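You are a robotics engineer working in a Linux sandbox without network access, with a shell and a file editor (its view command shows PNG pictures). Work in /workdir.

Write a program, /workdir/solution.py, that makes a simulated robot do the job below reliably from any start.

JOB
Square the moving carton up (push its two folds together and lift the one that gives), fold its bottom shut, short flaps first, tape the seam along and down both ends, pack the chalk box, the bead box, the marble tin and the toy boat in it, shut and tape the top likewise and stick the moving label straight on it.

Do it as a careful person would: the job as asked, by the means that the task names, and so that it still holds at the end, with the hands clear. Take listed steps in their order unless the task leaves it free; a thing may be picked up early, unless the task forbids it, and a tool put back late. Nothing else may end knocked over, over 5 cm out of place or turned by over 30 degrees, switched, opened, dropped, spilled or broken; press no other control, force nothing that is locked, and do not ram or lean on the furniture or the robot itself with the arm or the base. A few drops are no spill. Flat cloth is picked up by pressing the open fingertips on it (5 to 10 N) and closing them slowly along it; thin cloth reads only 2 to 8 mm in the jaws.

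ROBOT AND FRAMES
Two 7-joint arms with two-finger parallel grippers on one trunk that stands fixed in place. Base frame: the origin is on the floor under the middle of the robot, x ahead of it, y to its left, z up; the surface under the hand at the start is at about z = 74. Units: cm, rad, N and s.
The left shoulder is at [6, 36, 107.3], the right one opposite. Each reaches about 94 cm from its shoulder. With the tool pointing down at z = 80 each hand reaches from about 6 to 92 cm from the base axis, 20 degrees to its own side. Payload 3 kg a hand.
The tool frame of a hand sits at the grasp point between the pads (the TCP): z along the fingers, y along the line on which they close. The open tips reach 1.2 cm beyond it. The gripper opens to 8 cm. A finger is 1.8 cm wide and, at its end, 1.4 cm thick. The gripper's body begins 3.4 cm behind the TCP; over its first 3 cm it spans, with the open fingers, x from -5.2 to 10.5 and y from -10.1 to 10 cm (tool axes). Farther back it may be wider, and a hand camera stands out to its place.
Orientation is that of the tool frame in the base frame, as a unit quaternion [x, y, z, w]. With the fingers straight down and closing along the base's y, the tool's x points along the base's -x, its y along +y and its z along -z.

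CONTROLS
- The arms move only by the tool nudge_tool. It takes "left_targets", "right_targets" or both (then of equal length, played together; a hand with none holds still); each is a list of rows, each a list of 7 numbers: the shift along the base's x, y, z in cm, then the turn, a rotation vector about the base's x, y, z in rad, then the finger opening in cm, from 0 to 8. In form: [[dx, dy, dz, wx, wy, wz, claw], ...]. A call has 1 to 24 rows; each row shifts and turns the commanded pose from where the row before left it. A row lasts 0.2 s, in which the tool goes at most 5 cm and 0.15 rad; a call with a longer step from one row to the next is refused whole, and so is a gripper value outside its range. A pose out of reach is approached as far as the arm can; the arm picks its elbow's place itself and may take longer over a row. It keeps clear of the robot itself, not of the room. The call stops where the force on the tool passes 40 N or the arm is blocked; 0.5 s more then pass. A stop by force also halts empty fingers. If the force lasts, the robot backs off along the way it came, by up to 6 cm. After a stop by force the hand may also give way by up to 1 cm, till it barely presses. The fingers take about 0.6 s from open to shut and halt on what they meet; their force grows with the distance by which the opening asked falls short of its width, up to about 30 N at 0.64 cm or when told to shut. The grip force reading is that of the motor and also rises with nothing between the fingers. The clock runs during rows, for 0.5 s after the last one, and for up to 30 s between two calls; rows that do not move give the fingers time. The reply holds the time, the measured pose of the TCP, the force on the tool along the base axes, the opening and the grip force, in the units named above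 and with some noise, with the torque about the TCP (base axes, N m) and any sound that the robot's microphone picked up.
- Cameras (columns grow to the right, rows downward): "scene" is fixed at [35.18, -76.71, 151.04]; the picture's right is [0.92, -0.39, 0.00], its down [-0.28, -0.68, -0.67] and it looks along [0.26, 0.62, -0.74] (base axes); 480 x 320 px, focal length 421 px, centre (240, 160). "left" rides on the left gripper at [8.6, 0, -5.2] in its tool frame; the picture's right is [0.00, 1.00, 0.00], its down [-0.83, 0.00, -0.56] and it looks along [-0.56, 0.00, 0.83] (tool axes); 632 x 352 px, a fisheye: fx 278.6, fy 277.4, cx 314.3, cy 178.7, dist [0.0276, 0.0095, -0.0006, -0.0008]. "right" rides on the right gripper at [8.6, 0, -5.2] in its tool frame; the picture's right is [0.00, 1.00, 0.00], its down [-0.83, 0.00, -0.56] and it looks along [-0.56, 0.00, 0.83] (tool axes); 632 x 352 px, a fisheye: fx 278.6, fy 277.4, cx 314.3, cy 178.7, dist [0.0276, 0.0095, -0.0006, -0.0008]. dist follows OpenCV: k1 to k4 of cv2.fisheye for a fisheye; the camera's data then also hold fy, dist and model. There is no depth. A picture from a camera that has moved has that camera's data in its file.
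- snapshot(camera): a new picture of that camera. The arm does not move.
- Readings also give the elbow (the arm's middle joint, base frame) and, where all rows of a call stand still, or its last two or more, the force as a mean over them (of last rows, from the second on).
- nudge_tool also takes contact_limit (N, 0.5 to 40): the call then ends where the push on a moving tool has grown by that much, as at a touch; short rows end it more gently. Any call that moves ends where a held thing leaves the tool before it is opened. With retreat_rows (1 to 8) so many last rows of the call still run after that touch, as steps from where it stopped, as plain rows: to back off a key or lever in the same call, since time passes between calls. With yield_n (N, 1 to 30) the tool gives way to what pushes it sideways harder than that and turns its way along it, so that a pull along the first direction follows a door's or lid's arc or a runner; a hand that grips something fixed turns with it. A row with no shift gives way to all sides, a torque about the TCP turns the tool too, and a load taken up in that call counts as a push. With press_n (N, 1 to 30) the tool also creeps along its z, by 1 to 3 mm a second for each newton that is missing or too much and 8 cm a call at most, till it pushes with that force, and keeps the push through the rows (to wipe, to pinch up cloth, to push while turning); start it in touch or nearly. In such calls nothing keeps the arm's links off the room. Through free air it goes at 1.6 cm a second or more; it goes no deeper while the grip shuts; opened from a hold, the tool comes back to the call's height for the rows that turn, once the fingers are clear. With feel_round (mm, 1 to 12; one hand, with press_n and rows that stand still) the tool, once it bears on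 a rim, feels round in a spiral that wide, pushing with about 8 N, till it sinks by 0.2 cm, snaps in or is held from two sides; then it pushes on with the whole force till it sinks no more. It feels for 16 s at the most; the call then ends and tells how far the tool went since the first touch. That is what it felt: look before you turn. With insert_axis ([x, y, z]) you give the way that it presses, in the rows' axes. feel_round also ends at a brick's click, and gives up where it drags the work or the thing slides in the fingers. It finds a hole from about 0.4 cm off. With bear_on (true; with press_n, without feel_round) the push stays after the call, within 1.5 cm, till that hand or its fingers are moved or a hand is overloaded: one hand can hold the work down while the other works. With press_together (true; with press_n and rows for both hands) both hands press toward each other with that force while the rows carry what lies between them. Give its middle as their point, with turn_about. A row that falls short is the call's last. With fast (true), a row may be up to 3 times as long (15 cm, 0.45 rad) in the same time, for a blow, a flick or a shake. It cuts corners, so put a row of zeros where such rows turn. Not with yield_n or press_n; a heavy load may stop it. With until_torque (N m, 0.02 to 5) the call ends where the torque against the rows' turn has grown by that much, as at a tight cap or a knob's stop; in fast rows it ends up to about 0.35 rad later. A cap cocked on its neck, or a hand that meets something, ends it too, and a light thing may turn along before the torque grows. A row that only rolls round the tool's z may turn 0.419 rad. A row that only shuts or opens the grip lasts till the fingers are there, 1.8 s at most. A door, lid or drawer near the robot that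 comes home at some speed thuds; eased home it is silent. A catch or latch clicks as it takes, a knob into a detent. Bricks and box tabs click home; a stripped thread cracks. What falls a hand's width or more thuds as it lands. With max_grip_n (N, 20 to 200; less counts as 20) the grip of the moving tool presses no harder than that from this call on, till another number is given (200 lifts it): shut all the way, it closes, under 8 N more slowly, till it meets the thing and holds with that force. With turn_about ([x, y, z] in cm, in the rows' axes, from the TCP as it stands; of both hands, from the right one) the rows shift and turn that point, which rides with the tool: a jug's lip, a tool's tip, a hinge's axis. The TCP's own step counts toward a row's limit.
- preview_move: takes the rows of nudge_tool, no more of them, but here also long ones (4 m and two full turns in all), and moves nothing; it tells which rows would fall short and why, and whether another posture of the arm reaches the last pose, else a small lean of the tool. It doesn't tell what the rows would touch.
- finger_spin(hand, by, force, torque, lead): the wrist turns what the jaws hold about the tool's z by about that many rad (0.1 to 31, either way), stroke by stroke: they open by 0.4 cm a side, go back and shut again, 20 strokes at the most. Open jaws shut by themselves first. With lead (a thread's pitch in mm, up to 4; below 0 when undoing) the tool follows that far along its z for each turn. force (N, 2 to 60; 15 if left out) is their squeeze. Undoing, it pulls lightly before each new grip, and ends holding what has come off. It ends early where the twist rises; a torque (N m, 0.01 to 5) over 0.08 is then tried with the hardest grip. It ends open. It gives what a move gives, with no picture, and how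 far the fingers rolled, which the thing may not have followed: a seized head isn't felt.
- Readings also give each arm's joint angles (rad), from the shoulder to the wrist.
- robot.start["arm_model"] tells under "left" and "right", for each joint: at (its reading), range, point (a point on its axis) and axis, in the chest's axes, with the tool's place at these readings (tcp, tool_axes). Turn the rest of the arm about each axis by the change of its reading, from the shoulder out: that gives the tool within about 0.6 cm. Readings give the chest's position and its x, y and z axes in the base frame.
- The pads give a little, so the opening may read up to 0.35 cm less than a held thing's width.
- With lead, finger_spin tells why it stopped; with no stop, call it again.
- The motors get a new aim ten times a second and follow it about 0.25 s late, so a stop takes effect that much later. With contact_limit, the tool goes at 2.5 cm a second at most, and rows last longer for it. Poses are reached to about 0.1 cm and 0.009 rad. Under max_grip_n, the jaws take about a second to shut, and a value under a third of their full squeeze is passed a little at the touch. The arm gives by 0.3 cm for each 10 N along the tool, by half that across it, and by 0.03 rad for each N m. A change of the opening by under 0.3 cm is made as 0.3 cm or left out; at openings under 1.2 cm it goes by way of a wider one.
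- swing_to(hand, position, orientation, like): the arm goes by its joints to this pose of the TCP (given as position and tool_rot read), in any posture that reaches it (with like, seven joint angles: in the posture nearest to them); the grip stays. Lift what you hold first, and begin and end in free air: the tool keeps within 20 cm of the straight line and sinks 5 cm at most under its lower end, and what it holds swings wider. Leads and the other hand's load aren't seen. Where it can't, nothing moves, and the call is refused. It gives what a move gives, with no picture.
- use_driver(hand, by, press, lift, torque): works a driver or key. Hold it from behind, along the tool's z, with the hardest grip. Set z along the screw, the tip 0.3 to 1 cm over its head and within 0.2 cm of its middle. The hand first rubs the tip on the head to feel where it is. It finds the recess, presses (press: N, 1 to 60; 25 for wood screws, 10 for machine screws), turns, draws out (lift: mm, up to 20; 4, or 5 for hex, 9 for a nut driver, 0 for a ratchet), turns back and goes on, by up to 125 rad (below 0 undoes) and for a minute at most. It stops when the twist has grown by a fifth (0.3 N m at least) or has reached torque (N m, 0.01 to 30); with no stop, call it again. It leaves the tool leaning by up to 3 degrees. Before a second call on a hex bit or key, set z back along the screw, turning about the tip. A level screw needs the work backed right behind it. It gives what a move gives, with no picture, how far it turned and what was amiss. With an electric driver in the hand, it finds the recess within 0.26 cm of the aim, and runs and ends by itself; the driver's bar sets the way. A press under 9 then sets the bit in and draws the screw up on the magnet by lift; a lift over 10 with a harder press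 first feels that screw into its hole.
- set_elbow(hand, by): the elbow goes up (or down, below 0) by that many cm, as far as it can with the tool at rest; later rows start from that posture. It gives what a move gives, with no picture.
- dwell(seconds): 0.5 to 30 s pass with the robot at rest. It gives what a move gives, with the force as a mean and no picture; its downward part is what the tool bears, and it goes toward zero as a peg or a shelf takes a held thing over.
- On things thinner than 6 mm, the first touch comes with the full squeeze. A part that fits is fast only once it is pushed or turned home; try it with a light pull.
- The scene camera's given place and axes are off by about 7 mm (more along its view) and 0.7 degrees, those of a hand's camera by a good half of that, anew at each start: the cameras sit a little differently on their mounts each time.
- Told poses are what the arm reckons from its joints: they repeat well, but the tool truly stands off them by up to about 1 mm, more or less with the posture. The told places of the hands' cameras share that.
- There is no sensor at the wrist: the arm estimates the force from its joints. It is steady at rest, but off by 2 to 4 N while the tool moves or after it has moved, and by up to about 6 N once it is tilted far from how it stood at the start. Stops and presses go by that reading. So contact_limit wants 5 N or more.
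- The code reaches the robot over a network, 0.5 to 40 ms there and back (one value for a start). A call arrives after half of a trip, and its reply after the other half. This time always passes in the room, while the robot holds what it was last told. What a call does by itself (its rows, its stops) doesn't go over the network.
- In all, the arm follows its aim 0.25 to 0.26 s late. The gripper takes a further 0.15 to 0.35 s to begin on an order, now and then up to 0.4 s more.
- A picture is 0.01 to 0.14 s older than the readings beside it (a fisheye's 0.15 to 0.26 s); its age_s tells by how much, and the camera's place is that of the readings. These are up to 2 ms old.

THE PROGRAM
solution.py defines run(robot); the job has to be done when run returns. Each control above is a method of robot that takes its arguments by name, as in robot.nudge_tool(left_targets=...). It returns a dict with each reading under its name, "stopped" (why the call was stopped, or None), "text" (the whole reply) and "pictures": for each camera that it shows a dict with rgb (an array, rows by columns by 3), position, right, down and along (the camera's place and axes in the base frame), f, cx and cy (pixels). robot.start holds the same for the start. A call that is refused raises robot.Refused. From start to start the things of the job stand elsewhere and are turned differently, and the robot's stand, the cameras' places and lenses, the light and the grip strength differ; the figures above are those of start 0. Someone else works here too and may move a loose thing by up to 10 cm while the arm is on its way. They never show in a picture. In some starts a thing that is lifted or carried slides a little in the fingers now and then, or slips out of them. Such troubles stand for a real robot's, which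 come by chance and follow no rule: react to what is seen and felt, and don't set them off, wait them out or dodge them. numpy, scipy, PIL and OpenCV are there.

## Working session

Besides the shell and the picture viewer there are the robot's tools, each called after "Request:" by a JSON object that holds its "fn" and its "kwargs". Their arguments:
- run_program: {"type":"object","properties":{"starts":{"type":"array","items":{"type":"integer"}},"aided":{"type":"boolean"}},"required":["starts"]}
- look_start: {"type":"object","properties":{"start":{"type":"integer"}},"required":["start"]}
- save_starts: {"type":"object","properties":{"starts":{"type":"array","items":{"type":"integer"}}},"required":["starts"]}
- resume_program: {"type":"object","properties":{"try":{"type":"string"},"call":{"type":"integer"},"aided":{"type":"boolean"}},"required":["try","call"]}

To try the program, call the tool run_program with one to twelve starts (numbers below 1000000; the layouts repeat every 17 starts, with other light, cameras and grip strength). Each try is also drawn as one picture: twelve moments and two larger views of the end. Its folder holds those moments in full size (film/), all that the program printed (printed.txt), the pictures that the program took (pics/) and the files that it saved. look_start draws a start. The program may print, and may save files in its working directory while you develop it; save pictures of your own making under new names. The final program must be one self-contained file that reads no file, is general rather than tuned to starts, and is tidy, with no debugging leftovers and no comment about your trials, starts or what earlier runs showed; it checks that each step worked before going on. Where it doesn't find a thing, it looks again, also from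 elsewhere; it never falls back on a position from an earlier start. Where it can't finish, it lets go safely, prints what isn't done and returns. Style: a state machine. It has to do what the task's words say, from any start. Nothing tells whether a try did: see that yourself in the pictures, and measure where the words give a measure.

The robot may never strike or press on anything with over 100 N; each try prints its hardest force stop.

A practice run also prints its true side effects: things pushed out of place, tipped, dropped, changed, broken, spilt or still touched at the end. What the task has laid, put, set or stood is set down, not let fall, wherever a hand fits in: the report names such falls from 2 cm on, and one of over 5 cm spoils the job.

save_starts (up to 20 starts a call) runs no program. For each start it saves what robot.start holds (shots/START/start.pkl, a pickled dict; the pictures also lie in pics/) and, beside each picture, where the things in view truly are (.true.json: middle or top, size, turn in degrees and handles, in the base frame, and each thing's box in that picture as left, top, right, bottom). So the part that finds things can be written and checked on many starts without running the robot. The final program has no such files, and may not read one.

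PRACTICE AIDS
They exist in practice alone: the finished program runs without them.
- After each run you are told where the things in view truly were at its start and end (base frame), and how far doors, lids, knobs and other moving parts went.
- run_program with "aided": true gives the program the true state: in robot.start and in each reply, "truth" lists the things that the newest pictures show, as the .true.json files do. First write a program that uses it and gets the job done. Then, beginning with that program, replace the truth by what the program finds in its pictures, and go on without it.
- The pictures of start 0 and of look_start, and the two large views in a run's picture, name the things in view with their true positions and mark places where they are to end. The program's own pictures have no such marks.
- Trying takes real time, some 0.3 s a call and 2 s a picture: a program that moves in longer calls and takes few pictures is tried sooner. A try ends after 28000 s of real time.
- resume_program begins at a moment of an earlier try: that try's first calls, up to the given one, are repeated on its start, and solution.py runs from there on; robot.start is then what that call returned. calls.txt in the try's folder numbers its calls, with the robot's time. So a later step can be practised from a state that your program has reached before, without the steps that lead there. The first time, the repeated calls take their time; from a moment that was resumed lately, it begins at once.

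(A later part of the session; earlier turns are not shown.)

```bash
cd /workdir; cat src/d_view.py src/e_eyes.py
```

```text
# ---------------------------------------------------------------- pictures

# Hue, its spread, and the least and most saturation, of the log colour ratios against the white table.
COLOURS = {"card": (57, 13, 0.17, 0.62), "yellow": (79, 11, 0.25, 0.9), "brown": (36, 13, 0.15, 0.45),
           "blue": (-133, 22, 0.25, 3), "purple": (-64, 25, 0.25, 3), "red": (3, 20, 0.45, 3),
           "teal": (-178, 22, 0.25, 3), "roll": (57, 14, 0.55, 3)}


class Camera:
    """What is learnt about a hand's camera: its white, and a shift and turn of its mount in its own axes."""

    def __init__(self):
        self.white, self.mount = None, np.zeros(6)


class View:
    """A picture from a hand's camera."""

    def __init__(self, camera, picture, pose, opening):
        self.camera, self.position = camera, np.array(picture["position"], float)
        self.axes = Rotation.from_matrix(np.column_stack([picture[k] for k in ("right", "down", "along")])).as_matrix()
        self.focal, self.centre = vec(picture["f"], picture["fy"]), vec(picture["cx"], picture["cy"])
        self.lens = np.r_[np.array(picture["dist"], float)[::-1], 1]
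        self.rgb = cv2.GaussianBlur(np.asarray(picture["rgb"], np.float32), (0, 0), 0.8)
        self.free = self.unblocked(pose, opening)
        light = np.log(self.rgb + 4)
        self.tint = np.dstack([light[..., 0] - light[..., 1], light[..., 1] - light[..., 2], light[..., 1]])
        if camera.white is None:
            table = self.sample(self.tint, self.project(grid(vec(65, 0, TABLE), 30, 50, 1))).reshape(-1, 3)
            table = table[(np.hypot(*(table[:, :2] - vec(0.04, 0.09)).T) < 0.2) & (np.abs(table[:, 2] - 4.5) < 1.03)]
            if len(table) < 50:
                raise Trouble("the table is not in view")
            camera.white = np.median(table[table[:, 2] >= np.median(table[:, 2])], 0).astype(np.float32)
        self.tint -= camera.white

    def unblocked(self, pose, opening):
        """Where the picture shows neither the hand itself nor the lens's rim."""
        free = np.zeros(self.rgb.shape[:2], np.uint8)
        cv2.circle(free, tuple(map(int, self.centre)), int(self.focal[0] * 1.1), 1, -1)
        free[-22:] = free[:3] = 0
        for side in (-1, 1):
            finger = [(x, side * (opening / 2 + y), z) for x in (-1.1, 1.1) for y, z in
                      ((-0.2, 1.35), (1.6, 1.35), (-0.2, -1.2), (3.3, -2), (0.3, -3.4), (4.5, -3.4))]
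            corners = self.project(pose[0] + np.array(finger) @ pose[1].T).astype(np.int32)
            cv2.fillConvexPoly(free, cv2.convexHull(corners), 0)
        return cv2.erode(free, np.ones((9, 9), np.uint8)).astype(np.float32)

    def eye(self, mount=None):
        mount = self.camera.mount if mount is None else mount
        return self.position + self.axes @ mount[:3], self.axes @ Rotation.from_rotvec(mount[3:]).as_matrix()

    def project(self, points, mount=None):
        position, axes = self.eye(mount)
        d = (points - position) @ axes
        off = np.hypot(d[..., 0], d[..., 1]) + 1e-9
        angle = np.minimum(np.arctan2(off, d[..., 2]), 1.6)
        return self.centre + self.focal * d[..., :2] * (angle * np.polyval(self.lens, angle ** 2) / off)[..., None]

    def rays(self, pixels):
        d = (pixels - self.centre) / self.focal
        angle = bent = np.linalg.norm(d, axis=-1, keepdims=True) + 1e-9
        for _ in range(5):
            angle = bent / np.polyval(self.lens, angle ** 2)
        return np.concatenate([d * np.sin(angle) / bent, np.cos(angle)], -1) @ self.eye()[1].T

    @staticmethod
    def sample(image, pixels):
        where = pixels.reshape(len(pixels), -1, 2).astype(np.float32)
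        return cv2.remap(image, where, None, cv2.INTER_LINEAR).reshape(pixels.shape[:-1] + image.shape[2:])

    def like(self, colour):
        """How much each pixel has a colour, from 0 to 1."""
        strength = np.hypot(self.tint[..., 0], self.tint[..., 1])
        if colour == "white":
            return np.clip((0.2 - strength) / 0.1, 0, 1) * np.clip((self.tint[..., 2] + 0.9) / 0.5, 0, 1)
        hue, spread, least, most = COLOURS[colour]
        off = wrap(np.degrees(np.arctan2(self.tint[..., 1], self.tint[..., 0])) - hue) / spread
        return (np.clip((strength - least) / 0.12 + 0.5, 0, 1) * np.clip((most - strength) / 0.12 + 0.5, 0, 1)
                / (1 + off ** 4)).astype(np.float32)


def grid(middle, half_x, half_y, cell):
    x, y = np.meshgrid(np.arange(-half_x, half_x + 0.01, cell), np.arange(-half_y, half_y + 0.01, cell))
    return middle + np.stack([x, y, 0 * x], -1)


def find_patch(views, colour, size, middle, reach, cell, plain=True):
    """The place, and how well it is filled, of the level rectangle of a size that best covers a colour."""
    points = grid(middle, reach, reach, cell)
    pixels = [view.project(points) for view in views]
    seen = [view.sample(view.free, at) for view, at in zip(views, pixels)]
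    score = sum(s * view.sample(1.2 * view.like(colour) - 0.2 - 0.6 * plain * view.like("white"), at)
                for view, at, s in zip(views, pixels, seen))
    score = score / np.maximum(sum(seen), 1)
    best, centre = (-1, None), ((len(points) - 1) / 2,) * 2
    for yaw in range(-90, 90, 3):
        spin = cv2.getRotationMatrix2D(centre, yaw, 1)
        filled = cv2.blur(cv2.warpAffine(score, spin, score.shape), [int(s / cell) | 1 for s in size])
        _, most, _, at = cv2.minMaxLoc(filled)
        if most > best[0]:
            best = most, Place(*middle[:2], yaw).moved(*(np.array(at) - centre) * cell)
    return best[1], best[0]


# ---------------------------------------------------------------- fitting shapes to outlines
# A shape is an array of slabs, each a corner and three edges.

def block(x, y, z):
    return np.array([[(x[0], y[0], z[0]), (x[1] - x[0]) * X, (y[1] - y[0]) * Y, (z[1] - z[0]) * UP]])


def disc(x, y, radius, z):
    bar = block(0.978 * radius * vec(-1, 1), 0.262 * radius * vec(-1, 1), z)
    return np.concatenate([posed(bar, (vec(x, y, 0), turn(UP, yaw))) for yaw in range(0, 180, 30)])


def posed(slabs, pose):
    return slabs @ pose[1].T + np.outer(vec(1, 0, 0, 0), pose[0])


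def level(slabs, height, x, y, yaw):
    return posed(slabs, Place(x, y, yaw).pose(height))


def covered(view, slabs, pixels):
    """Whether the rays through some pixels meet any of the slabs."""
    own = np.linalg.inv(slabs[:, 1:])
    start = np.einsum("si,sij->sj", view.eye()[0] - slabs[:, 0], own)[:, None]
    along = np.einsum("ni,sij->snj", view.rays(pixels), own) + 1e-12
    first, second = -start / along, (1 - start) / along
    return (np.minimum(first, second).max(2) < np.maximum(first, second).min(2)).any(0)


def on_slabs(slabs, index, shares):
    return slabs[index, 0] + np.einsum("ni,nij->nj", shares, slabs[index, 1:])


def outline(view, slabs, spacing):
    """Points of a shape's outline in a view: their slab, their place on it, their pixel and the outward direction."""
    eyes = np.einsum("si,sij->sj", view.eye()[0] - slabs[:, 0], np.linalg.inv(slabs[:, 1:]))
    found = []
    for i, eye in enumerate(eyes):
        facing = eye < 0, eye > 1
        for k, m, n in ((0, 1, 2), (1, 2, 0), (2, 0, 1)):
            count = int(np.linalg.norm(slabs[i, k + 1]) / spacing)
            for s, t in ((0, 0), (0, 1), (1, 0), (1, 1)):
                if count and facing[s][m] != facing[t][n]:
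                    rows = np.zeros((count, 7))
                    rows[:, [0, 1 + m, 1 + n, 4 + k]] = i, s, t, 1
                    rows[:, 1 + k] = (np.arange(count) + 0.5) / count
                    found.append(rows)
    found = np.concatenate(found)
    index, shares, edge = found[:, 0].astype(int), found[:, 1:4], found[:, 4:]
    pixels = view.project(on_slabs(slabs, index, shares))
    along = view.project(on_slabs(slabs, index, shares + 0.01 * edge)) - pixels
    inward = view.project(on_slabs(slabs, index, shares + 0.05 * (0.5 - shares) * (1 - edge))) - pixels
    normals = along[:, ::-1] * vec(1, -1) / (np.linalg.norm(along, axis=1, keepdims=True) + 1e-9)
    normals *= -np.sign((normals * inward).sum(1, keepdims=True))
    keep = (view.sample(view.free, pixels) > 0.9) & ~covered(view, slabs, pixels + 2.5 * normals)
    return index[keep], shares[keep], pixels[keep], normals[keep]


def edges(view, like, pixels, normals, reach):
    """How far outward from each pixel a colour ends, and how clearly."""
    offsets = np.arange(-reach - 4, reach + 4.1, 0.5)
    lines = pixels[:, None] + normals[:, None] * offsets[:, None]
    colour, rgb = view.sample(like, lines), view.sample(view.rgb, lines)
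    step = (colour[:, :-16] + colour[:, 3:-13] - colour[:, 13:-3] - colour[:, 16:]) / 2
    step *= view.sample(view.free, lines)[:, 8:-8]
    sharp = np.linalg.norm(rgb[:, 6:-10] - rgb[:, 10:-6], axis=2)
    best = np.argmax(step * np.sqrt(sharp) * (1 - 0.4 * np.abs(offsets[8:-8]) / reach), 1)
    return offsets[8:-8][best], np.clip(step[np.arange(len(best)), best], 0, 1)


class Fit:
    """Values of a shape that make its outline meet the ends of a colour in some views."""

    def __init__(self, shape, colour, views, values, spread, spacing=0.8):
        self.shape, self.views, self.spacing = shape, views, spacing
        self.likes = [view.like(colour) for view in views]
        self.prior, self.spread = np.array(values, float), np.array(spread, float)
        self.values, self.pairs, self.agreement = self.prior, [], 0.0

    @property
    def place(self):
        return Place(*self.values[:3])

    def match(self, reach):
        slabs, self.pairs, agree = self.shape(*self.values), [], [np.zeros(12)]
        for view, like in zip(self.views, self.likes):
            index, shares, pixels, normals = outline(view, slabs, self.spacing)
            if len(index):
                offset, weight = edges(view, like, pixels, normals, reach)
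                self.pairs.append((view, index, shares, pixels + offset[:, None] * normals, normals, weight))
                agree.append((np.abs(offset) < 2.1) & (weight > 0.25))
        self.agreement = np.concatenate(agree).mean()

    def search(self, reach, swing):
        """Takes the first three values, a level place, to the best within a distance and an angle."""
        slabs, middle = self.shape(*self.values), vec(*self.values[:2], 0)
        shifts, yaws = grid(0 * UP, reach, reach, 0.8).reshape(-1, 1, 3), np.arange(-swing, swing + 1, 5)
        score = np.zeros((len(yaws), len(shifts)))
        for view, like in zip(self.views, self.likes):
            index, shares, _, normals = outline(view, slabs, 2 * self.spacing)
            for row, yaw in zip(score, yaws if len(index) else ()):
                pixels = view.project((on_slabs(slabs, index, shares) - middle) @ turn(UP, yaw).T + middle + shifts)
                step = view.sample(like, pixels - 7 * normals) - view.sample(like, pixels + 7 * normals)
                row += (step * view.sample(view.free, pixels)).sum(1)
        i, j = np.unravel_index(np.argmax(score), score.shape)
        self.prior = self.values = np.r_[self.values[:3] + vec(*shifts[j, 0, :2], yaws[i]), self.values[3:]]
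        return self

    def misses(self, values, mounts, scale):
        slabs, out = self.shape(*values), [(values - self.prior) / self.spread * 3]
        for view, index, shares, pixels, normals, weight in self.pairs:
            miss = ((view.project(on_slabs(slabs, index, shares), mounts.get(view.camera)) - pixels) * normals).sum(1)
            out.append(weight * np.sign(miss) * scale * np.sqrt(np.log1p((miss / scale) ** 2)))
        return np.concatenate(out)


def settle(fits, reaches=(14, 8, 4, 4), cameras=()):
    """Refines some fits together, and with them the mounts of some cameras."""
    play = vec(0.27, 0.27, 0.27, 0.005, 0.005, 0.005)
    cuts = np.cumsum([len(fit.values) for fit in fits] + [6] * len(cameras))[:-1]
    for reach in reaches:
        def misses(values):
            parts = np.split(values, cuts)
            mounts = {camera: part * play for camera, part in zip(cameras, parts[len(fits):])}
            return np.concatenate([fit.misses(part, mounts, reach / 4) for fit, part in zip(fits, parts)]
                                  + [3 * part for part in parts[len(fits):]])

        for fit in fits:
            fit.match(reach)
        start = np.concatenate([fit.values for fit in fits] + [camera.mount / play for camera in cameras])
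        parts = np.split(least_squares(misses, start, max_nfev=6, x_scale="jac").x, cuts)
        for fit, part in zip(fits, parts):
            fit.values = part
        for camera, part in zip(cameras, parts[len(fits):]):
            camera.mount = part * play
    for fit in fits:
        fit.match(4)
    return fits[0]


# ---------------------------------------------------------------- the shapes of the things

def carton(origin, u, v, shear, first=(0, 0, 0, 0), second=(0, 0, 0, 0)):
    """Walls and flaps round the carton's middle; u is along a long wall. The flaps' angles are inward from straight."""
    w = np.cross(u, v)
    long, short = 22 * u, 15 * (cos(shear) * u + sin(shear) * v)
    corner, slabs = origin - (long + short) / 2, []
    for i, side in enumerate((long, short, -long, -short)):
        out = unit(np.cross(side, w))
        slabs.append([corner - WALL / 2 * w, side, CARD * out, WALL * w])
        for end, angle in ((w, first[i]), (-w, second[i])):
            thick = CARD * (out * cos(angle) + end * sin(angle))
            slabs.append([corner + (WALL * end + 0.5 * unit(side) + CARD * out - thick) / 2, side - 0.5 * unit(side),
                          thick, FLAP * (end * cos(angle) - out * sin(angle))])
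        corner = corner + side
    return np.array(slabs)


def lying_carton(x, y, yaw, shear=2):
    """Placed by its left fold."""
    fold = Place(x, y, yaw)
    return carton(fold(11 + 7.5 * cos(shear), 0, CARD + 7.5 * sin(shear)), fold.a, UP, shear)


def flat_carton(x, y, yaw):
    return lying_carton(*Place(x, y, yaw)(-18.5)[:2], yaw)


def standing_carton(bottom_up, x, y, yaw, shear, *flaps):
    """The upper flaps are in the order of their sides: b, -a, -b, a."""
    box = Place(x, y, yaw)
    middle = box(0, 0, RIM[bottom_up] - WALL / 2)
    return carton(middle, -box.a, -box.b, shear, flaps, [0 if bottom_up else 90] * 4)


board = partial(level, block((-17.5, 17.5), (-15, 15), (0, BOARD)), 0)

# The gun's frame has its origin where the handle is held, x toward the roller and z along the roll's axis.
GUN = np.concatenate([block((-10.3, 2.6), (-1, 1), (-1.8, 1.2)), disc(8.4, 2.67, 3.7, (2.3, 2.6))])
GUN_HEIGHT, ROLLER = 4.0, vec(19.05, -3.3, 0)
GUN_GRIP = np.zeros(3), turn(Y, -27) @ np.diag([1.0, -1, -1])
GUN_POINTS = np.array([ROLLER, (8.4, 8.2, 0), (-10.3, 0, 0)]) @ GUN_GRIP[1]


# A toy is held with the TCP at a height over its foot; its slot is where the TCP goes in the carton: a, b, z, and the
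# hand's roll and lean, which keep its body and camera off the rim.
Toy = namedtuple("Toy", "name colour size slabs grip slot")
HULL = np.concatenate([block((-4.2, 3.2), (-2, 2), (0, 1.7)), [[(0.4, 0, 0), (2.8, -2, 0), (2.8, 2, 0), 1.7 * UP]]])
TOYS = (Toy("chalk box", "blue", (9.2, 5.4), block((-4.6, 4.6), (-2.7, 2.7), (0, 2.6)), 2.4, (0, -0.8, 2.95, 0, 22)),
        Toy("bead box", "purple", (7.8, 5), block((-3.9, 3.9), (-2.5, 2.5), (0, 3.4)), 3.3, (6.2, 0.8, 4.9, 23, 11)),
        Toy("marble tin", "red", (5.4, 5.4), disc(0, 0, 2.7, (0, 3.5)), 3.4, (-6.1, 0.8, 5.2, -21, 11)),
        Toy("toy boat", "teal", (8.6, 4), HULL, 1.8, (0, -0.3, 4.85, 0, 16)))


# ---------------------------------------------------------------- finding things

class Eyes:
    def __init__(self, arms):
        self.arms = arms
        self.cameras = {hand: Camera() for hand in HANDS}
        self.first, self.boards = [], {}

    def look(self, hands=HANDS):
        arms = self.arms
        return [View(self.cameras[hand], arms.picture(hand), arms.pose(hand), arms.opening(hand)) for hand in hands]

    def layout(self, views):
        """Fits of the flat carton and of both boards."""
        fits = []
        for shape, colour, size in ((flat_carton, "card", (37, 25)), (board, "yellow", (35, 30)),
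                                    (board, "brown", (35, 30))):
            place, filled = find_patch(views, colour, size, vec(65, 0, TABLE + 1), 72, 0.6)
            if filled < 0.15:
                raise Trouble("nothing %s is in view" % colour)
            fits.append(Fit(shape, colour, views, (place.x, place.y, place.yaw), (9, 9, 30), 1))
        settle(fits, (10, 6))
        return fits

    @staticmethod
    def by_slots(flat, views):
        """The flat carton's place, headed away from the fold that is nearer to its upper slots."""
        def darkness(place):
            points = np.array([[place(a - 3.5, side * b, 1) for a in np.arange(-2, 2.1, 0.2)]
                               for side in (-1, 1) for b in np.arange(6, 12, 0.5)])
            light = np.concatenate([view.sample(view.tint[..., 2], at)[view.sample(view.free, at).min(1) > 0.9]
                                    for view, at in ((view, view.project(points)) for view in views)])
            return np.mean(np.median(light, 1) - light.min(1)) if len(light) else 0.15

        return max((flat, flat.moved(yaw=180)), key=darkness).facing(-90, 360)

    def survey(self):
        self.first = self.look()
        return self.layout(self.first)[0].place

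    def calibrate(self):
        """Looks a second time with the hands turned, which shows how the cameras sit on their mounts."""
        views = self.first + self.look()
        fits = self.layout(views)
        settle(fits, (6, 4, 4), list(self.cameras.values()))
        if min(fit.agreement for fit in fits) < 0.55 or fits[0].agreement < 0.7:
            raise Trouble("the views of the table disagree")
        self.boards = {"yellow": fits[1].place, "brown": fits[2].place}
        return self.by_slots(fits[0].place, views), self.front(), self.lane()

    def front(self):
        return self.boards["brown"].x - 17.5

    def lane(self):
        """The free stretch of y between the near halves of the boards."""
        rim = np.array([(17.5 * a, 15 * b) for s in np.linspace(-1, 1, 40) for t in (-1, 1) for a, b in ((s, t), (t, s))])
        brown, yellow = (np.array([self.boards[name](*p) for p in rim]) for name in ("brown", "yellow"))
        return brown[brown[:, 0] < self.front() + 18, 1].max(), yellow[yellow[:, 0] < self.front() + 18, 1].min()

    @staticmethod
    def locate(what, shape, colour, views, values, spread, enough=0.6, spacing=0.8):
        """Fits a shape where it is expected or, failing that, somewhere round there."""
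        best = None
        for reach, swing in ((0, 0), (3, 10), (12, 40)):
            fit = Fit(shape, colour, views, values, spread, spacing)
            settle([fit.search(reach, swing) if reach else fit])
            best = fit if best is None or fit.agreement > best.agreement else best
            if best.agreement > enough + 0.15:
                break
        if best.agreement < enough:
            raise Trouble("the %s is not where it should be" % what)
        return best

    def flat(self, guess):
        views, yellow = self.look(), self.boards["yellow"]
        self.boards["yellow"] = self.locate("toys' board", board, "yellow", views, yellow.values, (3, 3, 5), 0.4).place
        return self.locate("carton", flat_carton, "card", views, guess.values, (9, 9, 30)).place, self.lane()

    def tube(self, fold):
        fit = self.locate("carton", lying_carton, "card", self.look([LEFT]), (*fold.values, 50), (5, 5, 10, 5))
        return fit.place, fit.values[3]

    def box(self, hands, guess, bottom_up, shear, flaps):
        fit = self.locate("carton", partial(standing_carton, bottom_up), "card", self.look(hands),
                          (*guess.values, shear, *flaps), (3, 3, 10, 10, 15, 15, 15, 15), 0.3)
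        return fit.place, fit.values[3], fit.values[4:]

    def gun(self, views, around):
        handle, _ = find_patch(views, "red", (13, 2.6), around(0, 0, GUN_HEIGHT + 1), 24, 0.4)
        fits = [Fit(partial(level, GUN, GUN_HEIGHT), "red", views, way.moved(a=3.9).values, (3, 3, 10), 0.6)
                for way in (handle, handle.moved(yaw=180))]
        best = max((settle([fit.search(2, 10)]) for fit in fits), key=lambda fit: fit.agreement)
        if best.agreement < 0.6:
            raise Trouble("the tape gun is not in view")
        return best.place

    def gun_in_hand(self):
        """The gun's pose in the right hand's axes: it can slide along the pads and turn between them."""
        def held(along, up, pitch):
            return compose(inverse(GUN_GRIP), (vec(along, 0, up), turn(Y, pitch)))

        hand = self.arms.pose(RIGHT)
        fit = Fit(lambda *slip: posed(GUN, compose(hand, held(*slip))), "red", self.look([RIGHT]), (0, 0, 0),
                  (2, 2, 10), 0.25)
        if settle([fit], (40, 20, 8, 4)).agreement < 0.3:
            raise Trouble("the tape gun is not seen in the hand")
        return held(*fit.values)

    def floor(self, place):
        """The height of what a thing at a place lies on."""
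        return BOARD * any((np.abs(board.local(place())[:2]) < (18, 15.5)).all() for board in self.boards.values())

    def toy(self, toy, around, reach):
        """A toy's place, if the left hand's camera sees it near a place."""
        views = self.look([LEFT])
        place, filled = find_patch(views, toy.colour, toy.size, around(0, 0, BOARD + toy.grip), reach, 0.3, False)
        if filled > 0.15:
            shape = partial(level, toy.slabs, self.floor(place))
            fit = max((settle([Fit(shape, toy.colour, views, way.values, (3, 3, 20), 0.35).search(1.6, 15)])
                       for way in (place, place.moved(yaw=180))), key=lambda fit: fit.agreement)
            if fit.agreement > 0.45:
                return fit.place
        return None
```

```bash
cd /workdir; cat src/z_dev.py dev/main.py dev/mk.py dev/lib.py dev/lg.sh dev/ed.py dev/mont.py dev/clear.py dev/x_peek.py; ls runs/052_start7 runs/052_start7/film
```

```text
# ---- dev only
import pickle, json, time, traceback
np.set_printoptions(precision=1, suppress=True, linewidth=220)
_log=open('log.txt','w')
def log(*a): _log.write(' '.join(str(x) for x in a)+'\n'); _log.flush()
TRUTH={}; NCALL=[0]; QUIET=[False]
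def _f(v): return '['+' '.join('%.1f'%x for x in v)+']'
_call=Arms.call
def _logged(self,name,**kw):
    try: rep=_call(self,name,**kw)
    except Exception as e: log('REFUSED',name,e); raise
    NCALL[0]+=1
    if name=='snapshot':
        for t in rep.get('truth') or []: TRUTH[t['name']]=dict(t,n=NCALL[0])
        return rep
    hs=[h for h in HANDS if h+'_targets' in kw or kw.get('hand')==h]
    ex=[l for l in rep['text'].split('\n') if not l.startswith(('t:','left_','right_','chest','left joints','right joints','stops so far'))]
    if not QUIET[0] or ex and not ex[0].startswith('heard'):
        log('#%d %.0fs%s'%(NCALL[0],rep['t'],' sw' if name=='swing_to' else ''),*['%s%s F%s o%.1f q%s'%(h[0].upper(),_f(self.pose(h)[0]),_f(self.force(h)),self.opening(h),_f(self.joints(h))) for h in hs],' | '.join(ex)[:200])
    return rep
Arms.call=_logged
import sys
def _pic(self,cam,_o=Arms.picture):
    pic=_o(self,cam); tr=self.readings.get('truth'); name='%03d_%s_%s'%(NCALL[0],STATE[0],cam[0])
    pickle.dump({'pic':pic,'truth':tr,'state':{k:v for k,v in self.readings.items() if k.startswith(('left','right','t'))and k!='truth'}},open(name+'.pkl','wb')); cv2.imwrite(name+'.png',pic['rgb'][:,:,::-1]); return pic
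Arms.picture=_pic; STATE=['']
def tell(*keys):
    for n,t in TRUTH.items():
        if any(k in n for k in keys) and t['n']>=NCALL[0]-1: log('   T',n,{k:v for k,v in t.items() if k in('centre','top','yaw','tilt','now','handles')})
def angles():
    c=TRUTH.get('moving carton'); i=TRUTH.get('moving carton inside'); new=lambda t:t and t['n']>=NCALL[0]-1
    log('   A',' '.join('%s=%.0f'%(''.join(w[0] for w in n.split()[2:]),t['now']) for n,t in sorted(TRUTH.items()) if 'now' in t and new(t) and abs(t['now'])>1.5), new(c) and (c['centre'],c['yaw'],c['tilt']), new(i) and i['top'])
def _settle(fits,*a,_o=settle,**k):
    r=_o(fits,*a,**k); log('   fit',*['%s %.2f'%(_f(f.values),f.agreement) for f in fits]); return r
settle=_settle
def _wrapeyes(name):
    o=getattr(Eyes,name)
    def w(self,*a,**k):
        try: return o(self,*a,**k)
        finally: angles()
    setattr(Eyes,name,w)
for _n in ('calibrate','flat','tube','box'): _wrapeyes(_n)
def _gih(self,_o=Eyes.gun_in_hand):
    r=_o(self); t=TRUTH.get('red tape gun')
    if t and t['n']>=NCALL[0]-1:
        g=compose(self.arms.pose(RIGHT),r); log('   gun err centre',_f(g[0]+g[1]@vec(5,1.67,0)-t['centre']),'handle',_f(g[0]+g[1]@vec(-4.4,0,0)-t['handles'][0]))
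    return r
Eyes.gun_in_hand=_gih
def _gun(self,*a,_o=Eyes.gun):
    r=_o(self,*a); log('   gun centre',_f(r(5,1.67)),'%.1f'%r.yaw); tell('gun'); return r
Eyes.gun=_gun
def _toy(self,toy,*a,_o=Eyes.toy):
    r=_o(self,toy,*a); log('   toy',r and _f(r.values)); tell(toy.name); return r
Eyes.toy=_toy
def _pack(self,_o=Job.pack_toy):
    try: return _o(self)
    finally: tell('chalk','bead','tin','boat'); angles()
Job.pack_toy=_pack

RENAME={'find_toy':'take_toy'}
def run(robot):
    import base64
    job=Job(robot); state='survey'
    for t in robot.start.get('truth') or []: TRUTH[t['name']]=dict(t,n=0)
    if CHECK:
        ck=pickle.loads(base64.b64decode(CHECK)); state=ck['state']; NCALL[0]=ck['n']; TRUTH.update(ck['truth'])
        un=lambda v:Place(*v[1:]) if isinstance(v,tuple) and len(v)==4 and isinstance(v[0],str) and v[0]=='Place' else {k:un(x) for k,x in v.items()} if isinstance(v,dict) else v
        job.__dict__.update(un(ck['job'])); job.toys=[t for t in TOYS if t.name in ck.get('toys',[t.name])]; state=RENAME.get(state,state); job.arms.aim,job.arms.claw=ck['aim'],ck['claw']; [job.eyes.cameras[h].__dict__.update(ck['cams'][h]) for h in HANDS]; job.eyes.__dict__.update(un(ck['eyes']))
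    else: pickle.dump(robot.start,open('start.pkl','wb'))
    pk=lambda v:('Place',v.x,v.y,v.yaw) if isinstance(v,Place) else {k:pk(x) for k,x in v.items() if k not in('arms','eyes','toys')} if isinstance(v,dict) else v
    while state:
        STATE[0]=state; log('==',state,NCALL[0],'%.0fs'%job.arms.readings['t'])
        pickle.dump(dict(toys=[t.name for t in job.toys],state=state,n=NCALL[0],truth=TRUTH,job=pk(job.__dict__),cams={h:c.__dict__ for h,c in job.eyes.cameras.items()},eyes=pk({k:v for k,v in job.eyes.__dict__.items() if k not in('cameras','first','fits')}),aim=job.arms.aim,claw=job.arms.claw),open('ck_%03d_%s.pkl'%(NCALL[0],state),'wb'))
        if state==STOP or not hasattr(job,state): break
        try: state=job.step(state) if hasattr(job,'step') else getattr(job,state)()
        except Exception: log(traceback.format_exc()[-900:]); break
#!/usr/bin/env python3
# mk.py [stop=STATE] [from=RUN:STATE[:k]] [extra files]
import sys,glob,base64,os,py_compile
os.chdir('/workdir'); o=dict(a.split('=') for a in sys.argv[1:] if '=' in a); extra=[a for a in sys.argv[1:] if '=' not in a]
ck=''
if 'from' in o:
    r,st,*k=o['from'].split(':'); d=glob.glob('runs/%s*'%r)[0]; f=sorted(glob.glob(d+'/ck_*_%s.pkl'%st),key=lambda f:int(os.path.basename(f).split('_')[1]))[int(k[0]) if k else -1]
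    ck=base64.b64encode(open(f,'rb').read()).decode(); print('resume',os.path.basename(d),int(os.path.basename(f).split('_')[1]))
src=''.join(open(f).read() for f in sorted(glob.glob('src/[a-y]_*.py'))+['src/z_dev.py']+extra+['dev/main.py'])
open('solution.py','w').write(src+'\nSTOP=%r\nCHECK=%r\n'%(o.get('stop'),ck)); py_compile.compile('solution.py',doraise=True)
import glob,sys,os,pickle,json
exec(''.join(open(f).read() for f in sorted(glob.glob('/workdir/src/[a-y]_*.py'))))
np.set_printoptions(precision=1, suppress=True, linewidth=220)
def best(hand,poses):
    q=postures(hand,poses[0])
    if not len(q): return -9,None,None
    r,e=follow(hand,q,poses); i=np.argmax(r); return r[i],q[i],e[i]
def rd(f): return pickle.load(open(f,'rb'))
def cams(): return {h:Camera() for h in HANDS}
def view(f,C):
    d=rd(f); n=os.path.basename(f)[:-4]; h=LEFT if (n[-1]=='l' or n[0]=='l') else RIGHT; st=d['state']
    v=View(C[h],d['pic'],(np.array(st[h+'_position']),Rotation.from_quat(st[h+'_tool_rot']).as_matrix()),st[h+'_opening']); v.truth={t['name']:t for t in d['truth'] or []}; v.state=st; v.file=f; v.hand=h; v.raw=d['pic']['rgb']
    return v
def draw(v,fits,k=1):
    im=(v.raw*(.55+.45*v.free[...,None])).astype(np.uint8); im=cv2.resize(im,None,fx=k,fy=k,interpolation=cv2.INTER_CUBIC)
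    for f in fits:
        for vv,index,shares,pix,nor,w in f.pairs:
            if vv is v:
                m=v.project(on_slabs(f.shape(*f.values),index,shares)); ok=(np.linalg.norm(m-pix,axis=1)<2.1)&(w>.25)
                for p,o in zip(m,ok): cv2.circle(im,tuple(int((x+.5)*k*16-8) for x in p),12,(0,255,0) if o else (255,0,0),-1,cv2.LINE_AA,4)
    return im
def layout(s):
    """all that is known of a layout at its start"""
    T={}
    fs=[f for k in range(s%17,400,17) for f in glob.glob('/workdir/shots/%d/pics/*.true.json'%k)]
    for f in fs:
        for t in json.load(open(f))['things']: T[t['name']]=t
    for k in range(s%17,400,17):
        for f in glob.glob('/workdir/runs/*_start%d/[lr][12].pkl'%k)+glob.glob('/workdir/runs/*_start%d/00?_survey*.pkl'%k):
            try:
                for t in rd(f)['truth'] or []: T.setdefault(t['name'],t)
            except Exception: pass
    return T
def show(ims,cols=2,scale=1):
    ims=[cv2.resize(i,None,fx=scale,fy=scale,interpolation=cv2.INTER_AREA if scale<1 else cv2.INTER_CUBIC) for i in ims]
    H=max(i.shape[0] for i in ims); W=max(i.shape[1] for i in ims); out=np.zeros((-(-len(ims)//cols)*H,cols*W,3),np.uint8)
    for k,i in enumerate(ims): out[k//cols*H:k//cols*H+i.shape[0],k%cols*W:k%cols*W+i.shape[1]]=i if i.ndim==3 else i[...,None]
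    cv2.imwrite('/workdir/tmp/m.png',out[...,::-1])
def start_of(f): return int(f.split('_start')[1].split('/')[0])
def runviews(d,pat='*'):
    """views of a run with the cameras as calibrated there"""
    d=glob.glob('/workdir/runs/%s*'%d)[0]; ck=rd(sorted(glob.glob(d+'/ck_*.pkl'))[-1]); C=cams()
    for h in HANDS: C[h].__dict__.update(ck['cams'][h])
    return [view(f,C) for f in sorted(glob.glob(d+'/[0-9]*_%s.pkl'%pat))]
def ortho(v,P,z,ar,br,res=20):
    A,B=np.meshgrid(np.arange(ar[0],ar[1],1/res),np.arange(br[1],br[0],-1/res))
    im=v.sample(v.raw,v.project(P(0,0,z)+A[...,None]*P.a+B[...,None]*P.b)).copy(); ov=im.copy()
    for a in range(int(np.ceil(ar[0])),int(ar[1])+1):
        x=int((a-ar[0])*res); cv2.line(ov,(x,0),(x,9999),(0,255,255),1)
        if a%2==0: cv2.putText(im,str(a),(x+1,10),0,.35,(0,0,255),1); cv2.putText(ov,str(a),(x+1,10),0,.35,(0,0,255),1)
    for b in range(int(np.ceil(br[0])),int(br[1])+1):
        y=int((br[1]-b)*res); cv2.line(ov,(0,y),(9999,y),(0,255,255),1)
        if b%2==0: cv2.putText(im,str(b),(1,y-1),0,.35,(0,0,255),1); cv2.putText(ov,str(b),(1,y-1),0,.35,(0,0,255),1)
    return cv2.addWeighted(im,.8,ov,.2,0)
#!/bin/bash
# lg.sh RUN STARTS FROMSTATE [n]
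r=$1; for s in $2; do echo "--- $s"; sed -n "/== $3/,\$p" /workdir/runs/${r}_start$s/log.txt | grep -v '^  File\|^      \|^    [a-z^~]\|^Traceback' | tail -n ${4:-200} | sed "${Q:-s/ q\[[^]]*\]//g}; s/ (the readings are.*//; s/, approached as far as the arm can//" | cut -c1-${W:-200}; done
def sub(f,a,b,n=1):
    f='/workdir/src/'+f+'.py'; s=open(f).read(); assert s.count(a)>=1,(f,a); open(f,'w').write(s.replace(a,b) if n==0 else s.replace(a,b,n))
def cut(f,a,b,new):
    f='/workdir/src/'+f+'.py'; s=open(f).read(); i=s.index(a); j=s.index(b,i) if b else len(s); open(f,'w').write(s[:i]+new+s[j:])
def add(f,new):
    open('/workdir/src/'+f+'.py','a').write(new)
import cv2,numpy as np,sys,glob,os
# usage: mont.py rundir cols scale name[:flip][@x0,y0,x1,y1] ...
d=sys.argv[1]
if not os.path.isdir(d): d=sorted(glob.glob('/workdir/runs/*'),key=os.path.getmtime)[-1] if d=='last' else glob.glob('/workdir/runs/%s_*'%d)[0]
cols=int(sys.argv[2]); sc=float(sys.argv[3]); ims=[]
for n in sys.argv[4:]:
    crop=None
    if '@' in n: n,c=n.split('@'); crop=list(map(int,c.split(',')))
    fl=n.endswith(':f'); n=n.split(':')[0]
    for f in sorted(glob.glob(os.path.join(d,n+'.png'))):
        im=cv2.imread(f)
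        if crop: im=im[crop[1]:crop[3],crop[0]:crop[2]]
        if fl: im=im[::-1,::-1]
        im=cv2.resize(im,None,fx=sc,fy=sc,interpolation=cv2.INTER_CUBIC if sc>1 else cv2.INTER_AREA)
        cv2.putText(im,os.path.basename(f)[:-4],(4,16),0,0.55,(255,255,0),1,cv2.LINE_AA); ims.append(im)
H=max(i.shape[0] for i in ims); W=max(i.shape[1] for i in ims); rows=-(-len(ims)//cols)
out=np.zeros((rows*H,cols*W,3),np.uint8)
for k,i in enumerate(ims): out[k//cols*H:k//cols*H+i.shape[0],k%cols*W:k%cols*W+i.shape[1]]=i
cv2.imwrite('/workdir/tmp/m.png',out); print(d,out.shape)
exec(open('/workdir/dev/lib.py').read())
def cloud(slabs,d=0.7):
    out=[]
    for s in slabs:
        n=[max(2,int(np.linalg.norm(e)/d)+1) for e in s[1:]]
        g=np.stack(np.meshgrid(*[np.linspace(0,1,k) for k in n]),-1).reshape(-1,3); g=g[((g==0)|(g==1)).any(1)]
        out.append(s[0]+g@s[1:])
    return np.concatenate(out)
HAND=cloud(np.concatenate([block((-3.2,3.2),(-7,7),(-10,-3.4)),block((-2.3,2.3),(-10.2,10.2),(-10,-3.4)),block((-5.2,0),(-3,3),(-7.5,-4)),block((7,9.85),(-3.5,3.5),(-7,-4.4)),block((7,11.5),(-3.5,3.5),(-9,-6.9)),block((-4.4,4.4),(-4.4,4.4),(-28,-10))]))
def fingers(o): return cloud(np.concatenate([block((-.9,.9),(s*o/2,s*(o/2+1.4)),(-1.5,1.2)) for s in(1,-1)]+[block((-1,1),(s*o/2,s*(o/2+2.6)),(-3.4,-1.5)) for s in(1,-1)]))
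def hand(pose,o=8): return pose[0]+np.r_[HAND,fingers(o)]@pose[1].T
def gap(a,b): return cKDTree(b).query(a)[0].min()
def scene(s):
    T=layout(s)
    if 'small brown play board' not in T:
        L=T['moving label']; p=Place(*L['centre'][:2],L['yaw']).moved(7.35,7.5); p=Place(*L['centre'][:2],L['yaw']).moved(-7.85,-6.9); T['small brown play board']=dict(centre=[p.x,p.y],yaw=p.yaw,size=[30,35])
    P=lambda n:Place(*T[n]['centre'][:2],T[n]['yaw'])
    e=Eyes(None); e.boards={'yellow':P('small yellow play board'),'brown':P('small brown play board')}
    for k,p in e.boards.items():
        L,W=T['small %s play board'%k]['size'][:2]
        if L<W: e.boards[k]=p.moved(yaw=90)
    low,high=e.lane(); shove=max(0,43.4-(high-low)) if high-low<43.5 else 0
    toys={n:(Place(T[n]['centre'][0],T[n]['centre'][1]+shove,T[n]['yaw']),T[n]['size']) for n in('chalk box','bead box','marble tin','toy boat')}
    g=P('red tape gun').moved(-5,-1.67)
    gun=cloud(level(np.concatenate([GUN,disc(8.4,2.67,5.5,(-2.9,2.9)),disc(19.05,-3.3,1.3,(-2.9,2.9))]),4,*g.values))
    return dict(T=T,front=e.front(),low=low,high=high,shove=shove,toys=toys,gun=gun,g=g,feeder=cloud(level(block((-5.5,5.5),(-5.5,5.5),(1,8.6)),0,*P('label feeder').values)) if 'label feeder' in T else gun,
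      toyc=np.concatenate([cloud(level(block((-L/2,L/2),(-W/2,W/2),(0,H)),1.1,*p.values)) for p,(L,W,H) in toys.values()]))
def pressing(place,height,roll):
    rolled,pitch=turn(UP,place.yaw)@turn(X,roll),np.interp(roll,[30,150],[44,-45]); c=.9*np.sign(pitch)
    return {h:touching(place(0,0,height)+rolled@vec(s*11.35,0,c),rolled@tool(vec(-s*cos(pitch),0,-sin(pitch)),-UP),vec(-c,0,1.2)) for h,s in SIDE.items()}
def find_toy(self):
    arms=self.arms; y=self.eyes.boards['yellow']; b=self.eyes.boards['brown']
    arms.enter({LEFT:[(vec(y.x-2,y.y,102),leaning(X),7)],RIGHT:[(vec(b.x-2,b.y-8,100),leaning(-X),7)]})
    self.eyes.look(); tell('chalk','bead','tin','boat','label')
    for n in('chalk box','bead box','marble tin','toy boat'):
        t=TRUTH[n]; cam=heading(wrap(t['yaw'],180)); log(t)
        arms.enter({LEFT:[(vec(*t['centre'])+11*UP,leaning(cam,-15),7)]}); self.eyes.look([LEFT])
    t=TRUTH['moving label']; log(t)
    arms.enter({RIGHT:[(vec(*t['centre'])+vec(-13,0,5),leaning(-X,50)@turn(UP,180),5)]}); self.eyes.look([RIGHT])
    arms.enter({RIGHT:[(vec(*t['centre'])+vec(-13,0,4),leaning(-X,50)@turn(UP,90),5)]}); self.eyes.look([RIGHT])
Job.find_toy=find_toy
runs/052_start7:
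232_fold_short_l.pkl
232_fold_short_l.png
233_fold_short_r.pkl
233_fold_short_r.png
243_fold_long_l.pkl
243_fold_long_l.png
245_take_gun_r.pkl
245_take_gun_r.png
249_take_gun_r.pkl
249_take_gun_r.png
251_take_gun_r.pkl
251_take_gun_r.png
calls.txt
ck_227_fold_short.pkl
ck_233_fold_long.pkl
ck_243_take_gun.pkl
ck_251_tape.pkl
film
film.png
log.txt
pics
printed.txt
solution.py

runs/052_start7/film:
00_314s.png
01_334s.png
02_334s.png
03_352s.png
04_371s.png
05_392s.png
06_392s.png
07_415s.png
08_439s.png
09_463s.png
10_463s.png
11_473s.png
```

View /workdir/runs/052_start7/film.png

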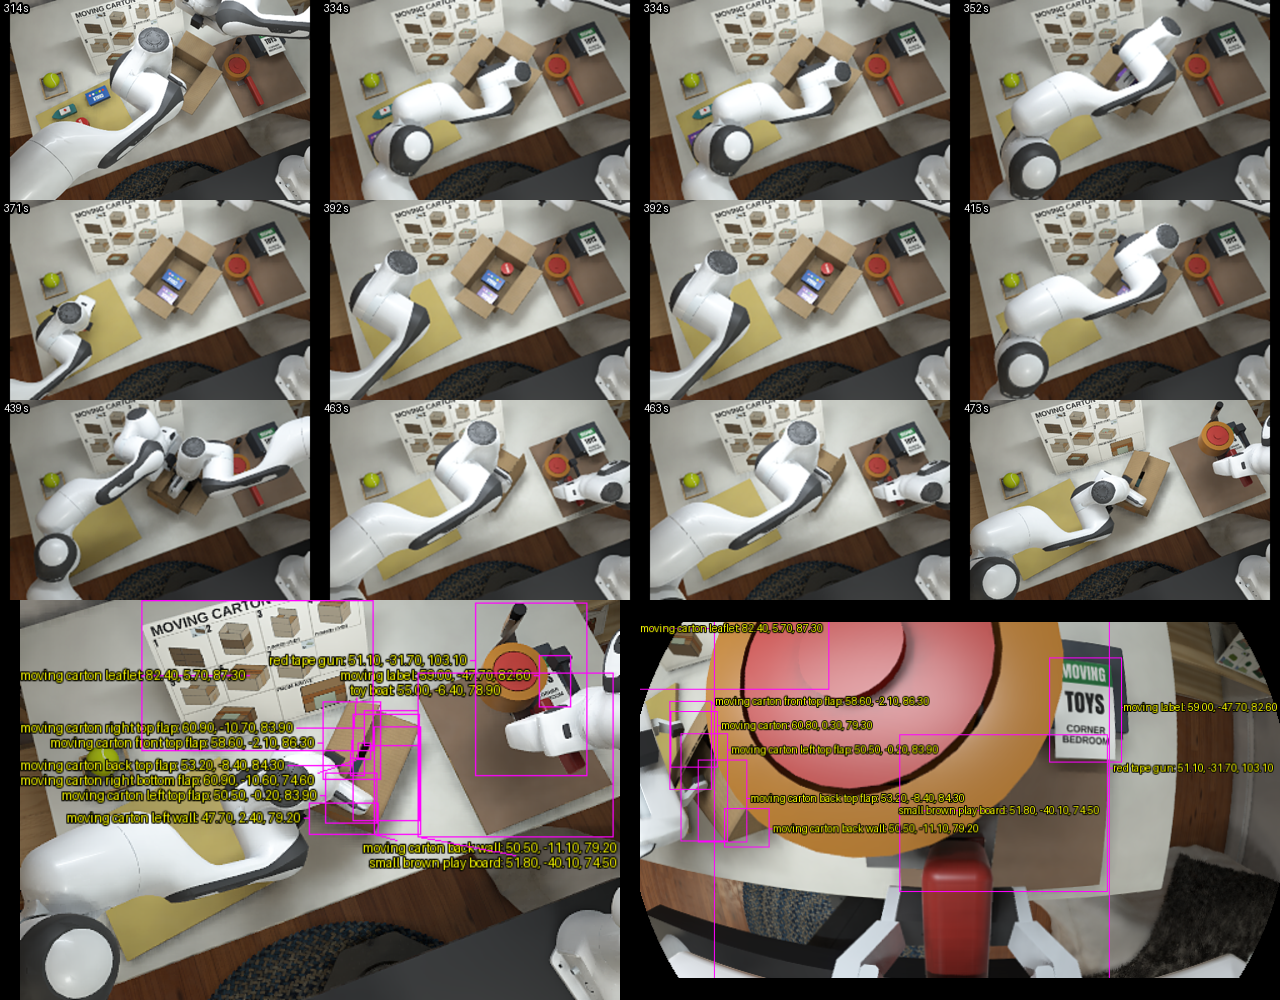

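```bash
cd /workdir; dev/lg.sh 052 7 fold_short; python3 dev/mont.py runs/052_start7 2 1 '2[34]*fold*'
```

```text
--- 7
== fold_short 227 418s
#228 420s L[46.7 13.1 87.4] F[-2.3 1.7 0.7] o0.0 R[69.6 -21.1 87.6] F[0.3 -0.3 -0.2] o0.0 
#229 425s L[54.3 1.6 84.1] F[1.5 -0.1 4.2] o0.0 R[61.9 -9.6 84.2] F[-1.3 5.2 4.4] o0.0 
#230 428s L[53.9 2.4 87.4] F[-0.8 1.5 1.3] o0.0 R[62.4 -10.3 87.5] F[1.4 -1.6 -0.8] o0.0 
#231 429s L[51.2 6.6 97.3] F[-0.5 0.0 1.5] o0.0 R[65.2 -14.5 97.6] F[0.1 -0.2 -0.4] o0.0 
   fit [58.1 -4.0 123.4 92.2 -27.7 69.0 -29.0 69.0] 0.74
   A bbf=90 btf=-64 bw=92 ftf=-63 lbf=90 ltf=56 lw=88 rbf=90 rtf=54 rw=88 ([64.4, 0.4, 79.3], -56.0, 90) [58.1, -3.9, 74.8]
== fold_long 233 429s
#234 432s L[72.3 5.5 99.4] F[-0.5 0.9 0.1] o0.0 R[54.6 -6.5 99.7] F[1.2 -0.2 -1.9] o8.0 
#235 433s L[72.3 5.5 87.5] F[0.2 0.0 0.2] o0.0 R[54.6 -6.5 89.8] F[-0.1 -1.0 0.1] o8.0 
#236 435s R[54.6 -6.5 85.3] F[0.1 -0.8 4.3] o8.0 
#237 438s L[61.1 -2.0 88.0] F[1.1 4.0 0.5] o0.0 
#238 442s R[44.0 -13.5 87.8] F[-0.2 0.7 -0.5] o0.0 
#239 443s L[60.5 -2.4 86.3] F[-5.8 2.6 9.1] o0.0 
#240 448s R[55.6 -5.8 86.5] F[1.8 1.5 4.4] o0.0 
#241 449s L[61.6 -1.6 89.9] F[-0.4 0.1 0.4] o0.0 R[54.7 -6.4 90.3] F[-1.1 -1.5 -1.4] o0.0 
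#242 453s L[52.6 4.4 104.3] F[0.1 0.5 -1.1] o0.0 R[50.1 -34.1 112.1] F[0.6 0.1 -0.7] o0.0 
   fit [58.5 -3.9 125.1 91.9 46.4 68.2 46.9 71.4] 0.89
   A bbf=90 btf=19 bw=92 ftf=35 lbf=90 ltf=88 lw=88 rtf=87 rw=88 ([64.7, 0.7, 79.3], -55.0, 90) False
== take_gun 243 453s
#244 457s R[46.6 -33.6 102.2] F[-1.3 -0.8 -0.6] o7.0 
   fit [46.2 -33.4 0.8] 0.76
   fit [38.5 -33.5 180.8] 0.64
   gun centre [51.2 -31.7 74.0] 0.8
   T red tape gun {'centre': [51.1, -31.5, 78.0], 'yaw': 1.0, 'tilt': 0, 'handles': [[41.7, -33.4, 78.0]]}
#246 460s R[44.9 -33.6 80.9] F[-2.3 -1.8 -2.9] o7.0 
#247 461s R[46.1 -33.5 78.1] F[-2.3 -0.6 -1.0] o7.0 
#248 463s R[46.1 -33.5 78.1] F[-1.9 0.3 -1.4] o2.2 
   fit [0.3 -0.2 1.6] 0.57
   gun err centre [0.3 -0.1 -0.2] handle [0.2 -0.0 0.0]
#250 467s R[46.1 -33.5 103.2] F[-1.7 -1.8 -5.9] o2.2 
   fit [0.3 -0.2 1.9] 0.47
   gun err centre [0.3 -0.1 -0.2] handle [0.3 -0.1 -0.0]
== tape 251 467s
#252 469s L[54.1 2.4 100.1] F[1.2 -1.9 2.3] o8.0 
#253 470s L[54.2 2.4 92.5] F[1.1 3.4 12.0] o8.0 
#254 471s L[54.1 2.4 87.2] F[-0.4 1.0 4.9] o8.0 
#255 473s L[54.1 2.4 85.8] F[1.2 0.1 8.3] o8.0 
REFUSED swing_to it found no way there; nothing moved
<run_path>.Trouble: the right arm found no way (it found no way there; nothing moved)

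runs/052_start7 (704, 1264, 3)
```

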